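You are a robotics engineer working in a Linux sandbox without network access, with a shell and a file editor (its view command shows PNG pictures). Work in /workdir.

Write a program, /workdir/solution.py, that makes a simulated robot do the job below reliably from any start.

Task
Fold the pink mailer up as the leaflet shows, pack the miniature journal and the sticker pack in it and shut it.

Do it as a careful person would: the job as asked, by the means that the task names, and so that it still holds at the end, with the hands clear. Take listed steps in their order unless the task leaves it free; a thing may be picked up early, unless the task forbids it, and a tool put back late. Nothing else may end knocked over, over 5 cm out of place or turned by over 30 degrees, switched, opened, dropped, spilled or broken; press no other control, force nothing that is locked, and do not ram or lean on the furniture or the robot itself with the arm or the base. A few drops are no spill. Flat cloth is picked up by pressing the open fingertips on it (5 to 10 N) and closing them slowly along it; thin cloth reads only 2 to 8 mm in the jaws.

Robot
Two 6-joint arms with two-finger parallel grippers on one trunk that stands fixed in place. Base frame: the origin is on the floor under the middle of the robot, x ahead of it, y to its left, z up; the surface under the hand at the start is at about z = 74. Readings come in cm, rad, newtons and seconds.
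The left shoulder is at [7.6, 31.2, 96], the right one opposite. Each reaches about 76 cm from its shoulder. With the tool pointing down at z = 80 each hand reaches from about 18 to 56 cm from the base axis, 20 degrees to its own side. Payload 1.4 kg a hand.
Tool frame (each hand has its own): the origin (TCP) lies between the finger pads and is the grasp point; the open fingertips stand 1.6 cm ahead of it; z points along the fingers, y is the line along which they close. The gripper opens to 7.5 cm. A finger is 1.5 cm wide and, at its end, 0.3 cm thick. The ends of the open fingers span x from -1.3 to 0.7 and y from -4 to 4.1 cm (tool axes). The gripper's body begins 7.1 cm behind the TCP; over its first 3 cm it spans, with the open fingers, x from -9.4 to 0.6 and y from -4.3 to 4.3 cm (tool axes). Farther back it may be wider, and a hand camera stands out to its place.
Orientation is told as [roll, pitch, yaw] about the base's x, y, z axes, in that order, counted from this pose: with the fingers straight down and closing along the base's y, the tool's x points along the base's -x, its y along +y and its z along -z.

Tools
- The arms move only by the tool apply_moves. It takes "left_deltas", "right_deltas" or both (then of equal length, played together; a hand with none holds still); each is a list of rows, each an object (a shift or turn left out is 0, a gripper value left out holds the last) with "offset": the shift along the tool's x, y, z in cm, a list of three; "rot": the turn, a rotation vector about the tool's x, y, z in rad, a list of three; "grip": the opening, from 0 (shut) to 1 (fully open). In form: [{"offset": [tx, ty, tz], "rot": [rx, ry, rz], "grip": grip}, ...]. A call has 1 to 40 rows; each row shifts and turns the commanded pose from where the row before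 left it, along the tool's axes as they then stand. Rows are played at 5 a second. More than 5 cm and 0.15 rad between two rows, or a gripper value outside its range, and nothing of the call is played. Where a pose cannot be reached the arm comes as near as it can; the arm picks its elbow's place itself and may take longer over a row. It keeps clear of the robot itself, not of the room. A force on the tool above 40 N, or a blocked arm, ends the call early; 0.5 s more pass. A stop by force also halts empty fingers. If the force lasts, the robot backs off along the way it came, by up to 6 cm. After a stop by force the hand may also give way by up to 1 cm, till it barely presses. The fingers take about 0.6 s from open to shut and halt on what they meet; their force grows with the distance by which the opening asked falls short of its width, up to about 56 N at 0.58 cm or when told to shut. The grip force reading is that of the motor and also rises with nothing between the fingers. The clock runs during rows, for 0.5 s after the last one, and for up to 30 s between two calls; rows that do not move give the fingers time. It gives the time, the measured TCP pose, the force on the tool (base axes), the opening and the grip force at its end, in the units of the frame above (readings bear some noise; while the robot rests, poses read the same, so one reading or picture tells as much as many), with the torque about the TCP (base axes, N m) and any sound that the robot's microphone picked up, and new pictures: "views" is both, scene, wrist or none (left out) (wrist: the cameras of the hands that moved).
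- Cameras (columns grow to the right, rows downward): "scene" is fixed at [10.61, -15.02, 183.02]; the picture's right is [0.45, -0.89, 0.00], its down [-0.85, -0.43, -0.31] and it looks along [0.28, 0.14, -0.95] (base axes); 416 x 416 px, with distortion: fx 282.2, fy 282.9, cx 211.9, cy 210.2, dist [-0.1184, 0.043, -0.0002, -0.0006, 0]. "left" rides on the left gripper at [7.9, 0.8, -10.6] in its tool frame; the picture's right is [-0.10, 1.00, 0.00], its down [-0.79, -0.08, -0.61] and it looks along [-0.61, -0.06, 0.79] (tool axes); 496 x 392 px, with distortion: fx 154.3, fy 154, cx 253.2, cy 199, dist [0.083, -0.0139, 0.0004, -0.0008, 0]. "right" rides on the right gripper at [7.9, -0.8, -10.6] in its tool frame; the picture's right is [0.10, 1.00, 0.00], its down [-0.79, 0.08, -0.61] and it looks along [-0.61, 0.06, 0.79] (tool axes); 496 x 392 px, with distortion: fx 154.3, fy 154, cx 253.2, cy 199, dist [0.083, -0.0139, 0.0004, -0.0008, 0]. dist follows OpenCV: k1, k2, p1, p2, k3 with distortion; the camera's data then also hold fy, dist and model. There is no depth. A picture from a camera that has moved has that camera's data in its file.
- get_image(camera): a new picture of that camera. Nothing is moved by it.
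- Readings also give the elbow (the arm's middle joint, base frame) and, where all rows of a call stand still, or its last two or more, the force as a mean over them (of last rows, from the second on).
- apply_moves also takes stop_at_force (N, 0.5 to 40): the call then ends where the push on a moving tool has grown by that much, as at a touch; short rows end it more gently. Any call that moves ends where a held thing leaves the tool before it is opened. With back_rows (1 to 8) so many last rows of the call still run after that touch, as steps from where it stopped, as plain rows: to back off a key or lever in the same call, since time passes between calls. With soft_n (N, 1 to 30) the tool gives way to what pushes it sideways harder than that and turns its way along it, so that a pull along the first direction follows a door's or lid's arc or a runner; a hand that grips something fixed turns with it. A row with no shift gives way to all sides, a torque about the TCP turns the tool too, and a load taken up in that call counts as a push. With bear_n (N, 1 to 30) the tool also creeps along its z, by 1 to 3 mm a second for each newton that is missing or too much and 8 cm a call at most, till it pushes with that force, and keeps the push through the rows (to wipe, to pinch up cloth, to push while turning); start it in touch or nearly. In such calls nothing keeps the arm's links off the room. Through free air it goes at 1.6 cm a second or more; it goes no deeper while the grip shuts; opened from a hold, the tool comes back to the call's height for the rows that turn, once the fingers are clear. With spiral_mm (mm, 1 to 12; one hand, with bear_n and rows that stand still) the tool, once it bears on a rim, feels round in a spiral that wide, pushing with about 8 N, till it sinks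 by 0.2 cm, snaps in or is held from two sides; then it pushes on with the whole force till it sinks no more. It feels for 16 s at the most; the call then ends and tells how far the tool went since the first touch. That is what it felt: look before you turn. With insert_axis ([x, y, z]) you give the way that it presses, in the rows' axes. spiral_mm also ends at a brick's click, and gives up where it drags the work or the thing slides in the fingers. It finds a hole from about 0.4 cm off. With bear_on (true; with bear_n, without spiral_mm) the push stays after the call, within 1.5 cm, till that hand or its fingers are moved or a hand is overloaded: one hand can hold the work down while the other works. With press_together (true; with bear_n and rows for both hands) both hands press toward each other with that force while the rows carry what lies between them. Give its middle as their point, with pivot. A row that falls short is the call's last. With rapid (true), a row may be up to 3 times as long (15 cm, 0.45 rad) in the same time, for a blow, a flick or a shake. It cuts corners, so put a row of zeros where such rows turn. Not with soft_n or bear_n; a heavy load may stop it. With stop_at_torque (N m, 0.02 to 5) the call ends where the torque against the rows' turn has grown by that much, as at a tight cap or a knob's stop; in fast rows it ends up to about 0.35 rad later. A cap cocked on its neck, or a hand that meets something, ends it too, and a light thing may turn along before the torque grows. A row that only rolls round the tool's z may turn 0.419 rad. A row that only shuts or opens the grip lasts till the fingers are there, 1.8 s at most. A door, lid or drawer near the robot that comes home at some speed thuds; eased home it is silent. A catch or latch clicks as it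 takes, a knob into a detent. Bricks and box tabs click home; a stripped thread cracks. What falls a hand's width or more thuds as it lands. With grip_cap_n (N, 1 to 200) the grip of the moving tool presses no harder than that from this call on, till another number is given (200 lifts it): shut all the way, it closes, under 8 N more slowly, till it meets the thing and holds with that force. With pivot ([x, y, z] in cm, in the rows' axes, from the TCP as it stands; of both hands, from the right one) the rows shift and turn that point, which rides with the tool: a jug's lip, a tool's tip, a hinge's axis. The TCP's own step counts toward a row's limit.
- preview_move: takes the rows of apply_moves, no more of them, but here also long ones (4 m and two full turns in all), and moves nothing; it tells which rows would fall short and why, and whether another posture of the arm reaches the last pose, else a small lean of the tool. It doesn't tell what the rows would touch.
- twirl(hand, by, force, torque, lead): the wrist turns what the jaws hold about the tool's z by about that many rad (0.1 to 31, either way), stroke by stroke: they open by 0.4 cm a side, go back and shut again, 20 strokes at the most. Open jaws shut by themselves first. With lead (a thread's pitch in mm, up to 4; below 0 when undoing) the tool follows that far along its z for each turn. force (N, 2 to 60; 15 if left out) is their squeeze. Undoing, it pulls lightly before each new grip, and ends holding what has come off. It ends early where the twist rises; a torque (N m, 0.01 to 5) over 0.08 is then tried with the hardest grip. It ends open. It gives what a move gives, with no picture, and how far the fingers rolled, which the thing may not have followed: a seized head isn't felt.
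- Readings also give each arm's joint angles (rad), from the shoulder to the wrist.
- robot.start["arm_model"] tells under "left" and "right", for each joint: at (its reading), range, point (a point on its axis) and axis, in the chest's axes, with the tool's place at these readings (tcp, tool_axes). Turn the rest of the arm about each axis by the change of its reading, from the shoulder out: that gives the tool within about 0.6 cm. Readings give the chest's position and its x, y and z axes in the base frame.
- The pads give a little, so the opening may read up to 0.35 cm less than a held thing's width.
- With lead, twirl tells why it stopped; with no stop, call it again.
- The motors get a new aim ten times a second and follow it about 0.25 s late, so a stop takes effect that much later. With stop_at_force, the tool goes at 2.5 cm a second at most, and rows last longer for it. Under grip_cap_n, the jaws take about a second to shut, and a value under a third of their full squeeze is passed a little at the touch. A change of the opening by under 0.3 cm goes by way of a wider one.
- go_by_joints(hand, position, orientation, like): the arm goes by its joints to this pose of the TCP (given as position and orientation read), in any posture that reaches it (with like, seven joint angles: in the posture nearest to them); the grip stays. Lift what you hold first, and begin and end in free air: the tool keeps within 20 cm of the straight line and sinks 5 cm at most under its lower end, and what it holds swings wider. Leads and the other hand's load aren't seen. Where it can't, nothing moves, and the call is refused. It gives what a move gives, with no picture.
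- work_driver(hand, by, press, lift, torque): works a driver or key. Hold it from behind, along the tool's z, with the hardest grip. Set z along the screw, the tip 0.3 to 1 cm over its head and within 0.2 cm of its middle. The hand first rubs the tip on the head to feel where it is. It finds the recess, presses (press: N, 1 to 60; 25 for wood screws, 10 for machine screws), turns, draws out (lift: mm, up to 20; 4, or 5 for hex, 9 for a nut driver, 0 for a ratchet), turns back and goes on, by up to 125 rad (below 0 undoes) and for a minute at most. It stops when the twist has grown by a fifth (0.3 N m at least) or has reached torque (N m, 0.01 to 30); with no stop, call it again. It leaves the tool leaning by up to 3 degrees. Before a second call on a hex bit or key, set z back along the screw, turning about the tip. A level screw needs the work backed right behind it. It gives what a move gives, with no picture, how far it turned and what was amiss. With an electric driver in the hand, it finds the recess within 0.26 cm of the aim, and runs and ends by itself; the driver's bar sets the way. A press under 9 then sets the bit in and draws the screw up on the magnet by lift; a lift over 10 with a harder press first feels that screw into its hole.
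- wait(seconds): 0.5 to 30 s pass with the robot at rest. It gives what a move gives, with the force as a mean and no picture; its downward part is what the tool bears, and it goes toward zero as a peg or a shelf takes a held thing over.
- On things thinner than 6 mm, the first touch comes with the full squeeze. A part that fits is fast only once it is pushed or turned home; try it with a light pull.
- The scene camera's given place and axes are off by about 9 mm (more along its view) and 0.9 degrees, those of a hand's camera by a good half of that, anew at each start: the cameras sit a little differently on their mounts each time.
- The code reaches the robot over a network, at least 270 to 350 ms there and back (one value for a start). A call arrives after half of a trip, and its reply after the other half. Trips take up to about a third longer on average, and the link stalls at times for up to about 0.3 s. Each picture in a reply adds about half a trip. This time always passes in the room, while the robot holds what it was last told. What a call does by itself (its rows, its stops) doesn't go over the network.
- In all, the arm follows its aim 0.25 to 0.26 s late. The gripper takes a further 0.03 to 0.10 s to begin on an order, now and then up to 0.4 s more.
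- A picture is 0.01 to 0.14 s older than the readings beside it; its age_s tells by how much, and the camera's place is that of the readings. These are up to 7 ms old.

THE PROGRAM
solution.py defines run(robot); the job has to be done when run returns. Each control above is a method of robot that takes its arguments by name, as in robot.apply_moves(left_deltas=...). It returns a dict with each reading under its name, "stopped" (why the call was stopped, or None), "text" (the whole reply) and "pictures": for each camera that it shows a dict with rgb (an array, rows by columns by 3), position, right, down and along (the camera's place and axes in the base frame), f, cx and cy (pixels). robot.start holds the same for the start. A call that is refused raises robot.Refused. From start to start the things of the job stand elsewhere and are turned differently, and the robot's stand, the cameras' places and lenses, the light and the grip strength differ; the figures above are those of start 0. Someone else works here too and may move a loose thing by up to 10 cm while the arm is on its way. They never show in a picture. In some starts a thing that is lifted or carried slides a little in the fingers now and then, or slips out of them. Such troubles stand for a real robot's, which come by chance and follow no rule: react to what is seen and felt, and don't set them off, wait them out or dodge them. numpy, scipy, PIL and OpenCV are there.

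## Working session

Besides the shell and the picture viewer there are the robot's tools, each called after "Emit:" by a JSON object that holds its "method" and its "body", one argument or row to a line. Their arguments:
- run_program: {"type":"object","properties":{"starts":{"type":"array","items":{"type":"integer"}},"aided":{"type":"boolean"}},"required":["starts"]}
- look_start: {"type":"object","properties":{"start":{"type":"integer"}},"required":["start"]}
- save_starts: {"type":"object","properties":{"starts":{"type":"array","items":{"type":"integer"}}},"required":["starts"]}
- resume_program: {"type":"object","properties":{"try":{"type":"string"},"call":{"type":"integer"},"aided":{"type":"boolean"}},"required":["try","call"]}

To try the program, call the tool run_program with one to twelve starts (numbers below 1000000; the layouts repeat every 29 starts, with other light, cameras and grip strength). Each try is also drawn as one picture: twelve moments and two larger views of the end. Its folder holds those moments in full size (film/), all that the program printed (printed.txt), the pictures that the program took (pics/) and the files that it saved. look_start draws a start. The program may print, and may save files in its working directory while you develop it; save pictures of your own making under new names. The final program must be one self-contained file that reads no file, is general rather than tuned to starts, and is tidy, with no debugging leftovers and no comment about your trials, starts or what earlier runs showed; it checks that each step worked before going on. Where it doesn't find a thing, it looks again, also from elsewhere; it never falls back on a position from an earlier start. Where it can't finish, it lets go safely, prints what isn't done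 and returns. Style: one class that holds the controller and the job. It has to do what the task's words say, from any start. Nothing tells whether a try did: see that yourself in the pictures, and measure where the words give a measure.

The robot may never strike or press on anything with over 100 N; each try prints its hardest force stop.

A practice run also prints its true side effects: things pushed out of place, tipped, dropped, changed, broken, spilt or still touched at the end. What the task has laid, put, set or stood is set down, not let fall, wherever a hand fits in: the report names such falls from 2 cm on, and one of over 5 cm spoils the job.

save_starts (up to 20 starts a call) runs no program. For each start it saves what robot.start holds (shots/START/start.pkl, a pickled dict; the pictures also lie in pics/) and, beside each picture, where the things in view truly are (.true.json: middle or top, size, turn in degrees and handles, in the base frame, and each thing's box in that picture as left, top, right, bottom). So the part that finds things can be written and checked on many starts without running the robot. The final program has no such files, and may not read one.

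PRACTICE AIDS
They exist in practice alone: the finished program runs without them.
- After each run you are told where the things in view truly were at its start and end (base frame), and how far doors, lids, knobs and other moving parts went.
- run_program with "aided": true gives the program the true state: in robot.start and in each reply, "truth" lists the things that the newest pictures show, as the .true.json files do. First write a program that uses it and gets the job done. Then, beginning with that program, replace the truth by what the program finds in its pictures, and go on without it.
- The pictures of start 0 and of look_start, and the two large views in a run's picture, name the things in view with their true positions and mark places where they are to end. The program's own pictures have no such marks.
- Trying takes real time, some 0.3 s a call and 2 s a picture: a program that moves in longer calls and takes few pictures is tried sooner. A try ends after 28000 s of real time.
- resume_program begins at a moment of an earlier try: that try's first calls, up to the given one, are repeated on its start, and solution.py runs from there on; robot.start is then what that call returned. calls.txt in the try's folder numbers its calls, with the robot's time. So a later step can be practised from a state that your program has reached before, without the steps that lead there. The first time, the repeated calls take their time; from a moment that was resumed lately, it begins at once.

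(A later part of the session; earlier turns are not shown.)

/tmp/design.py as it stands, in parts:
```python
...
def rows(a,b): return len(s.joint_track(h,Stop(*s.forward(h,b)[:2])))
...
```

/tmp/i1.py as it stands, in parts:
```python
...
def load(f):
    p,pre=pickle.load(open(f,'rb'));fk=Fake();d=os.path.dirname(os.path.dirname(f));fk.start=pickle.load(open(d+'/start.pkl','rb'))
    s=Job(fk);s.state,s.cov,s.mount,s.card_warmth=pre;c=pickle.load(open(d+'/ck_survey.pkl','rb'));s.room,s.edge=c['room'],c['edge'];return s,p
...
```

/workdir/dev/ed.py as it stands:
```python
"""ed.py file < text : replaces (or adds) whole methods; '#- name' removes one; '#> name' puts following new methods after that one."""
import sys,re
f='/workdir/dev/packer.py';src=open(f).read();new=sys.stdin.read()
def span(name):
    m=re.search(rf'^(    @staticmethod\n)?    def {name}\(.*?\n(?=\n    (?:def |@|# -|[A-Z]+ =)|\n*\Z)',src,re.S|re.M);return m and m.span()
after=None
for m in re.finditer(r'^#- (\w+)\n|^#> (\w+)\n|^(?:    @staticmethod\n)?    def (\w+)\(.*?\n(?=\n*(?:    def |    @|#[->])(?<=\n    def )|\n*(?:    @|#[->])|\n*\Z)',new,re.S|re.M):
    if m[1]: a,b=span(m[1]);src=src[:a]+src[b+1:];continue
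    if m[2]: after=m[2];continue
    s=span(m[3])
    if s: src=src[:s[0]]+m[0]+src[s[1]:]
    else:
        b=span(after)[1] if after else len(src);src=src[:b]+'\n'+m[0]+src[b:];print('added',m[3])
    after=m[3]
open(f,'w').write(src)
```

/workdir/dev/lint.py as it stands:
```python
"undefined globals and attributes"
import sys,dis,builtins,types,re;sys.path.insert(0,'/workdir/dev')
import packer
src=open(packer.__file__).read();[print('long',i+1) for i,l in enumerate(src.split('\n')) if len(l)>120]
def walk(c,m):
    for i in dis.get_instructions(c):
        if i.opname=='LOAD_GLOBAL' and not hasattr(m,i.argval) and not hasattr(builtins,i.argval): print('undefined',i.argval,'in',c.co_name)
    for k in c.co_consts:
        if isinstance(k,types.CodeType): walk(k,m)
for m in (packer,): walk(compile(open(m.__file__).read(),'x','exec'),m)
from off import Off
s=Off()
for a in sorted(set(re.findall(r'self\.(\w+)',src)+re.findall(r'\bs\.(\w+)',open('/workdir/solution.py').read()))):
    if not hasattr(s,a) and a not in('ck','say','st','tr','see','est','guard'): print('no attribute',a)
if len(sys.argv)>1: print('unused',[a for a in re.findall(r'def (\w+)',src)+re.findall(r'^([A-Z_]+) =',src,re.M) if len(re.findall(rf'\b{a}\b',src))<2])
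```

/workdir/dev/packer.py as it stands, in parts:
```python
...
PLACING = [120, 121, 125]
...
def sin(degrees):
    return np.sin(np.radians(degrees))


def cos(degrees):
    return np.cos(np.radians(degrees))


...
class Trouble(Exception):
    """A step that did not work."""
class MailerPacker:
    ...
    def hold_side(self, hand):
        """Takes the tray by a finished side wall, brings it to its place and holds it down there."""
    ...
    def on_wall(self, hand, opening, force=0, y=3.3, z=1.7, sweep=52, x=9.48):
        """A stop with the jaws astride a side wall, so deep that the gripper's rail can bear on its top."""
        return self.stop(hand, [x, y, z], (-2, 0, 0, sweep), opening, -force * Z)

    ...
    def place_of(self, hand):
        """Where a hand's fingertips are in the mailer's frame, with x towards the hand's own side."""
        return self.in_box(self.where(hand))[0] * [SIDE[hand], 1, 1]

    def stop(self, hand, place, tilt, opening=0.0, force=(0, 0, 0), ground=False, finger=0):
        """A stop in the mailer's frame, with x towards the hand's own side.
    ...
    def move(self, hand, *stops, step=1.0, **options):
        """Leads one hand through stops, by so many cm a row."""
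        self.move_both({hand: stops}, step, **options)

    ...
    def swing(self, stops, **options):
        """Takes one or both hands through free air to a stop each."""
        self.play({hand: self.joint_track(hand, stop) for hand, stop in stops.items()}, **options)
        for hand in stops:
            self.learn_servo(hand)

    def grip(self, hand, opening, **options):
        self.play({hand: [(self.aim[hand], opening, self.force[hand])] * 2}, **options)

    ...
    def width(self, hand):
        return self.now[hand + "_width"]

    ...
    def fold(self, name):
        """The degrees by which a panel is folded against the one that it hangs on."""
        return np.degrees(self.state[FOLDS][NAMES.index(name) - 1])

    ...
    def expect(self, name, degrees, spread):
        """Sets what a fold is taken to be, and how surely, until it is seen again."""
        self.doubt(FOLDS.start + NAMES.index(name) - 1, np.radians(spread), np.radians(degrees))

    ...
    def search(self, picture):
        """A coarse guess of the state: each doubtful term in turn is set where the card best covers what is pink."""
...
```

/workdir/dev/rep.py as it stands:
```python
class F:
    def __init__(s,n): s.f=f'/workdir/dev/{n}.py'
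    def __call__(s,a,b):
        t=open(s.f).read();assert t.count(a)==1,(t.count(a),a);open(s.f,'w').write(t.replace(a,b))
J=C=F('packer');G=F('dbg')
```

```bash
cd /workdir; cat > dev/tabs.py <<'E'
import pickle,sys,re,numpy as np
c=lambda a:np.cos(np.radians(a));s=lambda a:np.sin(np.radians(a))
def show(run,k='left',n=14):
    calls=pickle.load(open(f'runs/{run}/calls.pkl','rb'));log=open(f'runs/{run}/log.txt').read()
    first=int(re.match(r'\[(\d+)\]',log.split('\n')[1]).group(1)) if False else 0
    seg=log.split('CK back' if k=='left' else 'CK sideL')[1]
    a=int(re.search(r'\[(\d+)\] \. seat_tabs',seg).group(1))
    print('==',run,k)
    for i in range(a,a+n):
        r=calls[i-1][2];T={t['name']:t for t in r.get('truth') or []}
        g=lambda x:T.get('pink mailer '+x,{}).get('now',np.nan)
        o,t,ii=g(k+' outer wall'),g(k+' wall top'),g(k+' inner wall')
        m=T.get('pink mailer',{})
        print(i,'F',g('front wall'),'B',g('back wall'),'e',g(k+' front ear'),g(k+' back ear'),'oti',o,t,ii,'tab',np.round([9.82+5.9*c(o)+.68*c(o+t)+6.05*c(o+t+ii),.1+5.9*s(o)+.68*s(o+t)+6.05*s(o+t+ii)],2),'w',r[k+'_width'],r[k+'_finger_force'],r.get('heard') or '',m.get('tilt'))
        if 'click' in str(r.get('heard')): break
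for a in sys.argv[2:]: show(a,sys.argv[1])
E
python3 dev/tabs.py left 105_start114 105_start126 105_start121 105_start122 105_start125
```

```text
== 105_start114 left
234 F 91.2 B 81.0 e 89.5 89.2 oti 88.3 65.8 85.4 tab [6.31 1.08] w 3.59 0.8  0
235 F 91.4 B 82.1 e 89.6 89.8 oti 90.0 63.5 112.8 tab [8.82 0.27] w 1.33 1.2  0
236 F 91.5 B 82.4 e 89.8 90.0 oti 90.3 63.7 116.0 tab [9.18 0.25] w 0.97 2.1  0
237 F 91.5 B 82.5 e 89.9 90.0 oti 90.4 62.7 117.0 tab [9.18 0.26] w 0.86 54.6  0
238 F 91.5 B 82.5 e 89.8 89.8 oti 90.3 61.0 117.6 tab [9.08 0.28] w 1.06 0.5  0
239 F 91.5 B 82.7 e 89.7 89.7 oti 90.1 67.4 112.5 tab [9.18 0.21] w 0.99 2.4  0
240 F 91.4 B 82.9 e 89.6 89.6 oti 90.0 68.9 111.1 tab [9.19 0.19] w 0.99 2.0  0
241 F 91.4 B 82.7 e 89.5 89.5 oti 89.4 70.6 102.6 tab [8.46 0.23] w 1.58 0.1  0
242 F 91.4 B 82.7 e 89.5 89.6 oti 89.4 72.0 101.1 tab [8.45 0.22] w 1.58 0.1  0
243 F 91.4 B 82.7 e 89.5 89.6 oti 89.5 70.2 103.7 tab [8.54 0.23] w 1.6 0.7  0
244 F 91.4 B 82.8 e 89.7 89.7 oti 90.1 68.4 111.6 tab [9.19 0.2 ] w 0.86 54.8  0
245 F 91.5 B 82.7 e 89.7 89.7 oti 90.1 64.8 114.1 tab [9.09 0.24] w 1.08 0.1  0
246 F 91.5 B 82.7 e 89.6 89.6 oti 90.1 67.3 112.3 tab [9.15 0.21] w 0.99 0.2  0
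247 F 91.4 B 82.9 e 89.6 89.6 oti 90.0 68.6 111.0 tab [9.14 0.2 ] w 1.01 0.9  0
== 105_start126 left
250 F 91.4 B 81.1 e 89.5 89.2 oti 88.4 66.0 86.8 tab [6.46 0.99] w 3.59 0.6  0
251 F 91.5 B 82.2 e 89.6 89.7 oti 90.0 62.4 113.7 tab [8.81 0.28] w 1.29 1.0  0
252 F 91.5 B 82.4 e 89.8 89.8 oti 90.3 62.8 116.9 tab [9.18 0.26] w 0.81 60.1  0
253 F 91.5 B 82.4 e 89.8 89.9 oti 90.3 61.4 117.3 tab [9.08 0.27] w 0.96 1.5  0
254 F 91.4 B 82.7 e 89.6 89.6 oti 90.0 68.0 111.3 tab [9.12 0.21] w 0.96 0.8  0
255 F 91.4 B 82.9 e 89.6 89.6 oti 89.9 69.6 109.7 tab [9.11 0.19] w 0.96 1.7  0
256 F 91.4 B 82.8 e 89.5 89.4 oti 89.3 73.2 99.1 tab [8.36 0.22] w 1.59 0.2  0
257 F 91.4 B 82.8 e 89.5 89.5 oti 89.3 73.3 98.9 tab [8.35 0.22] w 1.59 0.4  0
258 F 91.4 B 82.7 e 89.5 89.5 oti 89.5 69.9 103.5 tab [8.49 0.24] w 1.59 0.7  0
259 F 91.4 B 82.8 e 89.6 89.6 oti 90.0 69.3 110.7 tab [9.18 0.19] w 0.81 60.1  0
260 F 91.5 B 82.6 e 89.7 89.9 oti 90.1 65.7 113.4 tab [9.1  0.23] w 1.0 0.8  0
261 F 91.4 B 82.9 e 89.6 89.6 oti 89.9 69.4 109.7 tab [9.09 0.19] w 1.0 1.3  0
262 F 91.4 B 83.0 e 89.6 89.5 oti 89.8 70.4 108.5 tab [9.06 0.18] w 1.0 2.1  0
263 F 91.4 B 83.0 e 89.5 89.5 oti 89.7 70.2 107.5 tab [8.94 0.19] w 1.59 0.0  0
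== 105_start121 left
256 F 89.1 B 83.3 e 89.4 89.3 oti 88.4 83.1 68.6 tab [6.3  0.85] w 3.61 0.9  0
257 F 89.2 B 82.9 e 89.6 89.9 oti 90.0 69.9 110.1 tab [9.18 0.18] w 0.97 1.7  0
258 F 89.6 B 83.0 e 89.6 89.7 oti 90.0 70.3 109.8 tab [9.19 0.18] w 0.99 2.7  0
259 F 89.7 B 83.0 e 89.9 90.0 oti 90.4 69.2 110.8 tab [9.18 0.19] w 0.87 47.5  0
260 F 89.7 B 82.5 e 89.7 90.4 oti 90.2 69.0 109.2 tab [8.99 0.19] w 1.08 3.6  0
261 F 89.7 B 83.4 e 89.5 89.8 oti 89.7 80.4 99.6 tab [9.15 0.07] w 1.03 0.7 click, click 0
== 105_start122 left
235 F 90.1 B 82.3 e 89.4 89.2 oti 88.2 74.0 76.9 tab [6.25 1.01] w 3.63 0.9  0
236 F 90.2 B 82.9 e 89.5 89.7 oti 89.9 68.2 110.5 tab [9.05 0.21] w 0.97 10.9  0
237 F 90.2 B 82.8 e 89.6 89.7 oti 89.9 67.7 109.8 tab [8.93 0.22] w 1.33 1.0  0
238 F 90.3 B 82.9 e 89.9 90.0 oti 90.4 67.5 112.4 tab [9.18 0.21] w 0.87 50.6  0
239 F 90.4 B 82.7 e 89.9 90.0 oti 90.4 67.4 112.5 tab [9.18 0.21] w 0.92 17.0  0
240 F 90.2 B 83.2 e 89.6 89.5 oti 89.8 75.9 103.8 tab [9.13 0.12] w 1.03 0.1  0
241 F 90.2 B 83.6 e 89.5 89.8 oti 89.7 80.7 99.4 tab [9.16 0.06] w 1.02 0.4 click, click 0
== 105_start125 left
248 F 89.8 B 82.2 e 89.4 89.2 oti 88.3 74.4 76.8 tab [6.28 0.99] w 3.64 1.5  0
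249 F 89.9 B 82.8 e 89.6 89.5 oti 89.8 67.6 109.4 tab [8.88 0.22] w 1.33 1.1  0
250 F 90.1 B 82.8 e 89.6 89.9 oti 90.0 68.0 111.3 tab [9.12 0.21] w 1.03 0.5  0
251 F 90.1 B 82.9 e 89.9 90.0 oti 90.4 67.7 112.3 tab [9.19 0.2 ] w 0.86 43.5  0
252 F 90.1 B 82.6 e 89.9 90.0 oti 90.4 66.7 113.2 tab [9.18 0.21] w 0.9 17.0  0
253 F 90.1 B 83.0 e 89.6 89.5 oti 89.9 72.7 107.1 tab [9.15 0.15] w 1.0 0.0  0
254 F 90.1 B 83.6 e 89.5 89.5 oti 89.7 80.2 99.9 tab [9.16 0.07] w 1.0 0.1 click, click 0
```

```bash
cd /workdir; cat > dev/tabs2.py <<'E'
import pickle,sys,re,glob,numpy as np,os
k=sys.argv[1];rows=[]
for d in sorted(glob.glob('runs/*_start*')):
    if int(d[5:8])<int(sys.argv[2]) or not os.path.exists(d+'/calls.pkl'): continue
    log=open(d+'/log.txt').read();key='CK back' if k=='left' else 'CK sideL'
    if key not in log or not log.startswith('[0]') or 'CK survey' not in log: continue
    seg=log.split(key)[1];seg=re.split('CK lock|TROUBLE',seg)[0]
    m=re.findall(r'\[(\d+)\] \. seat_tabs',seg)
    if len(m)<3: continue
    calls=pickle.load(open(d+'/calls.pkl','rb'));a,b=int(m[2]),int(m[-1])
    T={t['name']:t for t in calls[a-1][2].get('truth') or []};g=lambda x:T.get('pink mailer '+x,{}).get('now',np.nan)
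    hard=sum(calls[i][2][k+'_finger_force']>30 for i in range(a-1,b))
    clicked=[i-a+1 for i in range(a-4,b+2) if 'click' in str(calls[i][2].get('heard'))]
    rows.append((g('front wall'),g('back wall'),g(k+' wall top'),clicked[:1],hard,d[5:]))
for r in sorted(rows): print(*r)
E
python3 dev/tabs2.py left 85
```

```text
Traceback (most recent call last):
  File "/workdir/dev/tabs2.py", line 12, in <module>
    hard=sum(calls[i][2][k+'_finger_force']>30 for i in range(a-1,b))
  File "/workdir/dev/tabs2.py", line 12, in <genexpr>
    hard=sum(calls[i][2][k+'_finger_force']>30 for i in range(a-1,b))
             ~~~~~~~~~~~^^^^^^^^^^^^^^^^^^^
KeyError: 'left_finger_force'
```

```bash
cd /workdir; sed -i "s/calls\[i\]\[2\]\[k+'_finger_force'\]>30/calls[i][2].get(k+'_finger_force',0)>30/" dev/tabs2.py; python3 dev/tabs2.py left 80 | paste - - | column -t -s$'\t'
```

```text
bash: column: command not found
```

```bash
cd /workdir; python3 dev/tabs2.py left 80 | paste - -
```

```text
88.9 83.0 69.9 [2] 37 087_start1	89.1 83.4 75.2 [2] 1 105_start124
89.2 83.0 69.9 [4] 2 094_start8	89.3 83.2 75.7 [2] 1 105_start120
89.4 82.9 68.0 [4] 40 090_start7	89.4 82.9 68.3 [4] 2 097_start78
89.4 82.9 68.3 [4] 40 090_start3	89.4 83.0 69.0 [4] 41 090_start2
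89.4 83.1 70.6 [4] 2 097_start71	89.5 82.9 68.0 [3] 1 104_start119
89.5 82.9 68.2 [1] 40 090_start5	89.5 83.0 69.9 [] 1 087_start11
89.6 82.9 68.5 [4] 2 097_start49	89.6 83.1 70.2 [4] 2 095_start21
89.7 83.0 68.4 [4] 2 097_start26	89.7 83.0 68.9 [4] 2 094_start11
89.7 83.0 69.2 [2] 1 105_start121	89.8 83.0 69.1 [4] 2 097_start36
89.9 82.9 68.1 [12] 4 094_start17	89.9 82.9 68.3 [4] 2 095_start28
89.9 83.0 69.3 [2] 1 104_start113	89.9 83.1 70.8 [2] 1 105_start123
90.0 82.7 65.3 [4] 1 104_start115	90.0 82.9 67.2 [4] 2 094_start12
90.0 82.9 68.1 [16] 5 095_start19	90.0 82.9 68.5 [4] 40 090_start6
90.1 82.9 67.7 [3] 1 105_start125	90.1 83.0 67.8 [2] 1 104_start118
90.1 83.2 71.7 [2] 1 105_start128	90.2 82.8 66.3 [4] 2 095_start27
90.3 79.6 112.5 [] 1 087_start22	90.3 82.8 67.0 [3] 1 105_start127
90.3 82.9 67.5 [3] 1 105_start122	90.3 82.9 68.3 [2] 41 090_start9
90.4 82.9 67.9 [4] 2 097_start42	90.4 82.9 68.0 [3] 1 104_start117
90.6 80.3 109.4 [] 1 087_start5	90.6 82.9 68.8 [4] 2 094_start14
90.7 82.4 63.4 [15] 3 104_start114	90.7 82.7 68.2 [4] 2 095_start26
90.7 82.9 67.6 [4] 2 094_start18	90.8 82.5 62.7 [8] 3 099_start103
90.8 83.0 69.3 [4] 43 090_start0	90.9 82.9 66.9 [12] 4 095_start24
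91.0 82.7 68.8 [12] 4 095_start25	91.0 82.9 68.3 [2] 41 090_start4
91.1 82.9 68.7 [4] 2 095_start10	91.1 83.0 69.5 [9] 2 104_start116
91.3 82.0 61.5 [8] 3 099_start105	91.3 82.5 62.2 [8] 2 104_start112
91.4 82.7 66.5 [8] 2 095_start23	91.5 81.8 59.2 [20] 6 094_start15
91.5 82.3 63.0 [13] 4 094_start16	91.5 82.4 62.8 [53] 8 105_start126
91.5 82.5 62.7 [] 8 105_start114	
```

```bash
cd /workdir; grep -n "def stop" -A22 dev/packer.py; python3 dev/tabs2.py right 90 | paste - - - | cut -c1-140
```

```text
1110:    def stop(self, hand, place, tilt, opening=0.0, force=(0, 0, 0), ground=False, finger=0):
1111-        """A stop in the mailer's frame, with x towards the hand's own side.
1112-
1113-        ground: the height is that of the lowest corner of the fingertips over what they touch.
1114-        finger: 1 or -1 where the place is that of one fingertip.
1115-        """
1116-        mirror, R = np.array([SIDE[hand], 1, 1]), tilted(hand, tilt)
1117-        lift = ground * (TOUCH + 0.5 * abs(R[2, 0]))
1118-        place = mirror * place + lift * Z + R[:, 1] * SIDE[hand] * finger * opening / 2
1119-        return self.at(place, R, opening, mirror * force)
1120-
1121-    def over(self, hand, place, tilt, opening=0.0, force=(0, 0, 0)):
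1122-        """A stop in the base frame, with the height counted from the table."""
1123-        return Stop(place + self.state[BOX][2] * Z, turn(Z * AHEAD) @ tilted(hand, tilt), opening, np.array(force))
1124-
1125-    def parked(self, hand):
1126-        """A stop high up and clear of the work."""
1127-        return self.over(hand, [33, -33 * SIDE[hand], 20], (0, 5, 0))
1128-
1129-    def reaching(self, hand, *stop, **options):
1130-        """A stop in the mailer's frame, stretched if need be."""
1131-        return self.stretched(hand, self.stop(hand, *stop, **options))
1132-
nan 84.0 68.7 [3] 2 090_start2	nan 84.1 68.6 [2] 1 104_start112	nan 84.1 69.4 [3] 2 090_start3
nan 84.1 71.0 [2] 1 104_start114	nan 84.2 67.6 [3] 2 090_start0	nan 84.2 69.1 [9] 2 105_start125
nan 84.2 69.3 [3] 1 104_start117	nan 84.3 68.5 [11] 2 104_start118	nan 84.3 69.1 [3] 2 090_start7
nan 84.3 70.9 [1] 2 090_start9	nan 84.4 70.6 [3] 2 094_start17	nan 84.5 68.5 [3] 2 090_start4
nan 84.5 68.5 [4] 2 099_start105	nan 84.5 70.3 [3] 2 094_start18	nan 84.6 68.2 [3] 2 095_start21
nan 84.6 68.6 [] 3 095_start19	nan 84.6 69.0 [3] 2 095_start26	nan 84.6 69.5 [3] 2 095_start27
nan 84.6 70.7 [1] 2 097_start36	nan 84.7 68.3 [3] 2 090_start5	89.3 84.5 72.9 [1] 2 090_start6
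nan 84.3 69.3 [5] 1 104_start119	nan 84.3 69.8 [8] 2 104_start115	nan 84.4 69.9 [16] 3 105_start121
nan 84.4 73.9 [2] 1 105_start126	nan 84.5 69.7 [16] 3 105_start123	nan 84.5 70.3 [3] 1 105_start127
nan 84.5 70.5 [20] 3 105_start122	nan 84.6 74.8 [1] 2 094_start14	nan 84.7 67.9 [3] 2 094_start15
nan 84.7 68.7 [2] 1 104_start113	nan 84.7 69.1 [17] 3 105_start128	nan 84.7 69.2 [4] 2 095_start23
nan 84.7 69.9 [3] 2 095_start10	nan 84.7 69.9 [3] 2 097_start42	nan 84.7 71.1 [1] 2 094_start12
nan 84.7 76.1 [1] 2 095_start25	nan 84.8 70.1 [3] 2 095_start28	nan 84.8 72.0 [1] 2 094_start8
nan 84.8 72.1 [3] 2 094_start11	89.7 84.5 70.4 [3] 2 094_start16	nan 84.8 71.9 [1] 2 097_start71
nan 84.9 68.4 [3] 2 097_start78	nan 84.9 68.7 [3] 2 097_start26	nan 84.9 77.1 [1] 2 097_start49
89.5 84.6 68.7 [2] 1 104_start116	89.8 84.5 69.5 [3] 2 099_start103	nan 84.9 71.2 [2] 1 105_start124
```

```bash
cd /workdir; grep -n "^def tilted" -A16 dev/packer.py; grep -n "hold_front" dev/packer.py; grep -n "def at(self" -A10 dev/packer.py; grep -n "def tipped" -A10 dev/packer.py; grep -n "def attempt" -A75 dev/packer.py
```

```text
178:def tilted(hand, tilt):
179-    """A tool's rotation in the mailer's frame.
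180-
181-    tilt: degrees by which the fingers point inwards and towards the lid, by which the camera is swung
182-    from the front wall to the hand's own side, and by which the fingers then point away from the camera.
183-    """
184-    inward, forward, spin, sweep = np.radians([*tilt, 0][:4])
185-    R = turn(X * forward) @ turn(Y * inward * SIDE[hand]) @ turn(Z * spin * SIDE[hand]) @ turn(X * sweep)
186-    return R @ tool_axes(-Z, -Y)
187-
188-
189-def middle_of(placing):
190-    """The middle of the flat blank when it lies at a placing (x, y, yaw)."""
191-    return placing[:2] + 3 * turn(Z * placing[2])[:2, 1]
192-
193-
194-def project(picture, camera, points):
592:        (self.hold_front if hand == "left" else self.hold_side)(other)
613:    def hold_front(self, hand, x=5):
903:        self.hold_front("left")
1090:            self.hold_front("left")
1096:    def at(self, place, R, opening=None, force=(0, 0, 0)):
1097-        """A hand's stop, given in the mailer's frame, in the base frame."""
1098-        origin, axes = self.box_pose()
1099-        return Stop(origin + axes @ place, axes @ R, opening, axes @ force)
1100-
1101-    def in_box(self, pose):
1102-        """A pose in the mailer's frame."""
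1103-        origin, axes = self.box_pose()
1104-        return axes.T @ (pose[0] - origin), axes.T @ pose[1]
1105-
1106-    def place_of(self, hand):
1149:    def tipped(self, stop, hand, degrees):
1150-        """A stop turned outwards about the floor's edge on the hand's side."""
1151-        hinge = self.at([SIDE[hand] * 10, 0, 0], np.eye(3))
1152-        R = turn(hinge.axes[:, 1] * np.radians(degrees) * SIDE[hand])
1153-        return Stop(hinge.place + R @ (stop.place - hinge.place), R @ stop.axes, stop.opening, stop.force)
1154-
1155-    def in_reach(self, hand, stop):
1156-        """By what margin of its joints an arm reaches a stop."""
1157-        q = self.inverse(hand, stop, READY)
1158-        low, high = self.chain[hand]["range"].T + EASY_RANGE
1159-        return -1 if q is None else min(*(q - low), *(high - q))
281:    def attempt(self, step, *arguments):
282-        """Tries a step until its own check passes; tells whether it did."""
283-        for self.failures in range(ATTEMPTS):
284-            try:
285-                step(*arguments)
286-                return True
287-            except (Trouble, self.robot.Refused) as trouble:
288-                print(f"Trouble: {trouble}.")
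289-                self.withdraw()
290-        return False
291-
292-    def withdraw(self):
293-        """Sets down what is carried, lets go of the card, and takes both hands back and aside."""
294-        for way_out in (self.set_down, self.back_off, self.step_aside):
295-            for hand in sorted(HANDS, key=lambda hand: -self.force[hand][2]):
296-                with suppress(Trouble, self.robot.Refused):
297-                    way_out(hand)
298-        self.may_have_slid(3)
299-
300-    def set_down(self, hand):
301-        """Puts an item that a hand still holds on the table, beside the mailer."""
302-        if self.width(hand) > max(4, self.opening[hand] + 1):
303-            place, R = self.aimed(hand)
304-            x, y, z = self.place_of(hand)
305-            aside = self.stop(hand, [max(x, 22), y, 0], (0, 0, 0)).place if self.fold("back") > 60 else place
306-            heights = self.state[BOX][2] + np.array([z if x > 20 else 8.5] * 2 + [0.7])
307-            self.move(hand, *[Stop(np.r_[spot[:2], height], R) for spot, height in zip((place, aside, aside), heights)])
308-        if self.carrying == hand:
309-            self.release(hand, FULL_OPENING)
310-
311-    def back_off(self, hand):
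312-        """Opens a hand a little and draws it back along its fingers."""
313-        place, R = self.aimed(hand)
314-        self.move(hand, Stop(place, R))
315-        self.release(hand, min(self.width(hand) + 2, FULL_OPENING) * (self.width(hand) > 0.08))
316-        if place[2] < self.state[BOX][2] + 12 or self.place_of(hand)[0] < 14:
317-            self.move(hand, Stop(place - 8 * R[:, 2], R), step=1.5)
318-
319-    def step_aside(self, hand):
320-        """Takes a hand out to its own side of the mailer."""
321-        x, y, z = self.place_of(hand)
322-        if x < 20 and self.fold("back") > 10:
323-            beside = self.stop(hand, [21, y, max(z, 9)], (0, 0, 0)).place
324-            self.move(hand, Stop(beside, self.aimed(hand)[1]), self.reaching(hand, [21, -1, 12], (30, 5, 20)), step=2)
325-
326-    # ---------------------------------------------------------------- finding the blank and laying it straight
327-
328-    def survey(self):
329-        """Finds the blank, and by it and by the fingers the errors of the arms and their cameras."""
330-        self.swing({hand: self.parked(hand) for hand in HANDS})
331-        for index, spread in zip(PLACING, (30, 30, 3)):
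332-            self.doubt(index, spread)
333-        pictures = []
334-        for hand in HANDS:
335-            overview, placing = self.overview(hand)
336-            x, y = middle_of(placing)
337-            aside = np.clip(3 - y * SIDE[hand], -3, 25)
338-            self.swing({hand: self.over(hand, [np.clip(x - 8, 30, 43), -aside * SIDE[hand], 8], (20, 5, 0))})
339-            fingers = []
340-            for opening in (FULL_OPENING, 4, 0):
341-                self.grip(hand, opening)
342-                fingers.append(self.snap(hand))
343-            self.fit_mount(hand, fingers)
344-            if not self.find_blank(overview):
345-                raise Trouble("the mailer's blank is not as expected")
346-            self.track_blank(fingers[-1])
347-            pictures.append(overview)
348-            for stop in [self.over(hand, [40 + ahead, np.clip(y, -5, 5) - aside * SIDE[hand], z], tilt)
349-                         for aside, ahead, z, *tilt in FIRST_VIEWS] + [self.parked(hand)]:
350-                self.swing({hand: self.stretched(hand, stop)})
351-                pictures.append(self.snap(hand))
352-                self.track_blank(pictures[-1])
353-        for name in ITEMS:
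354-            found = [sight for picture in pictures if (sight := self.find_item(picture, name))]
355-            if found:
356-                self.items[name] = min(found, key=lambda sight: sight[1])[0]
```

```bash
cd /workdir; cp dev/packer.py dev/packer_105.py; python3 dev/ed.py job <<'E'
    def seat_tabs(self, hand):
        """Squeezes the rolled wall, then presses its top with the gripper's rail till the tabs click home."""
        self.sounds = []
        self.move(hand, self.on_wall(hand, 4, 0, -1.2, 2.8, 28, 8.3), self.on_wall(hand, 3.6, 0, 3.6, 2.1, x=8.5),
                  step=0.6)
        self.move(hand, self.on_wall(hand, 2.2, 0, 3.6, 2, x=9), self.on_wall(hand, 1, 0, 3.5, 2.4), step=0.15)
        self.grip(hand, 0)
        if self.width(hand) < 0.6:
            raise Trouble(f"the {hand} wall did not roll over")
        for force in (14, 14, 17, 17, 20, 20, 22, 22):
            self.move(hand, self.on_wall(hand, 1.4, force / 2), self.on_wall(hand, 1.6, force))
            self.grip(hand, 0)
            self.grip(hand, 0, grip_cap_n=3)
            self.grip(hand, 1.6, grip_cap_n=200)
            if "click" in self.sounds:
                return
        raise Trouble(f"the {hand} wall's tabs did not click home")

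    def hold_front(self, hand, lean=0):
        """Takes the tray by its front wall, brings it to its place and holds it down there.

        lean: degrees by which the wall is held outwards, so that it does not bind a side's inner wall.
        """
        def at(y, z, opening, force=0, aside=0):
            return self.stop(hand, [x + aside, y - 2.6 * sin(lean), z], (25, lean, 90), opening, -force * Z)

        x, top = 5, -5.9 - 5.9 * cos(self.fold("front"))
        self.swing({hand: at(top, 12, 5, aside=12)})
        self.move(hand, at(top, 11, 5), step=2.5)
        self.move(hand, at(top, 2.6, 5), step=1.4)
        self.move(hand, at(top, 2.6, 3), at((top - 5.9) / 2, 2.6, 1.4), at(-5.9, 2.6, 0), step=0.2)
        self.grip(hand, 0)
        if self.width(hand) < 0.08:
            raise Trouble("the front wall was missed")
        x = self.place_of(hand)[0]
        self.state[PLACING] = self.bench
        self.expect("front", 90 - lean, 2)
        self.move(hand, at(-5.9, 2.6, 0), step=0.5)
        self.move(hand, at(-5.9, 2.6, 0, 5), at(-5.9, 2.6, 0, 16))
E
cd dev; python3 - <<'E'
from rep import *
J('''        (self.hold_front if hand == "left" else self.hold_side)(other)
''','''        if hand == "left":
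            self.hold_front(other, lean=3.5)
        else:
            self.hold_side(other)
''')
E
cd ..; diff dev/packer.py dev/packer_098.py; python3 dev/lint.py 1; dev/F <<'E'
def exp(s): go(s)
E
```

```text
592,595c592
<         if hand == "left":
<             self.hold_front(other, lean=3.5)
<         else:
<             self.hold_side(other)
---
>         (self.hold_front if hand == "left" else self.hold_side)(other)
616,620c613,614
<     def hold_front(self, hand, lean=0):
<         """Takes the tray by its front wall, brings it to its place and holds it down there.
< 
<         lean: degrees by which the wall is held outwards, so that it does not bind a side's inner wall.
<         """
---
>     def hold_front(self, hand, x=5):
>         """Takes the tray by its front wall, brings it to its place and holds it down there."""
622c616
<             return self.stop(hand, [x + aside, y - 2.6 * sin(lean), z], (25, lean, 90), opening, -force * Z)
---
>             return self.stop(hand, [x + aside, y, z], (25, 0, 90), opening, -force * Z)
624c618
<         x, top = 5, -5.9 - 5.9 * cos(self.fold("front"))
---
>         top = -5.9 - 5.9 * cos(self.fold("front"))
634c628
<         self.expect("front", 90 - lean, 2)
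---
>         self.expect("front", 90, 2)
739c733
<         for force in (14, 14, 17, 17, 20, 20, 22, 22):
---
>         for force in (14, 14, 17, 17, 20, 22):
761,763c755,756
<             for own in (hand, OTHER[hand]):
<                 self.let_go(own)
<                 self.step_aside(own)
---
>             self.let_go(hand)
>             self.let_go(OTHER[hand])
995c988
<         self.check("lid", 82, LID_VIEW)
---
>         self.check("lid", 79, LID_VIEW)
1223c1216
<         self.note(self.robot.wait(seconds=seconds))
---
>         self.now = self.robot.wait(seconds=seconds)
1280c1273,1274
<             self.note(self.robot.apply_moves(**rows, **options))
---
>             self.now = self.robot.apply_moves(**rows, **options)
>             self.sounds += re.findall("click|thud", str(self.now.get("heard")))
1286,1290d1279
<     def note(self, reply):
<         """Keeps a call's readings and what was heard during it."""
<         self.now = reply
<         self.sounds += re.findall("click|thud", str(reply.get("heard")))
< 
1301c1290
<                 self.note(self.robot.apply_moves(**{stop[2] + "_deltas": [dict(grip=grip_of(rests[stop[2]][0][1]))]}))
---
>                 self.now = self.robot.apply_moves(**{stop[2] + "_deltas": [dict(grip=grip_of(rests[stop[2]][0][1]))]})
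unused ['__init__', 'run']
```

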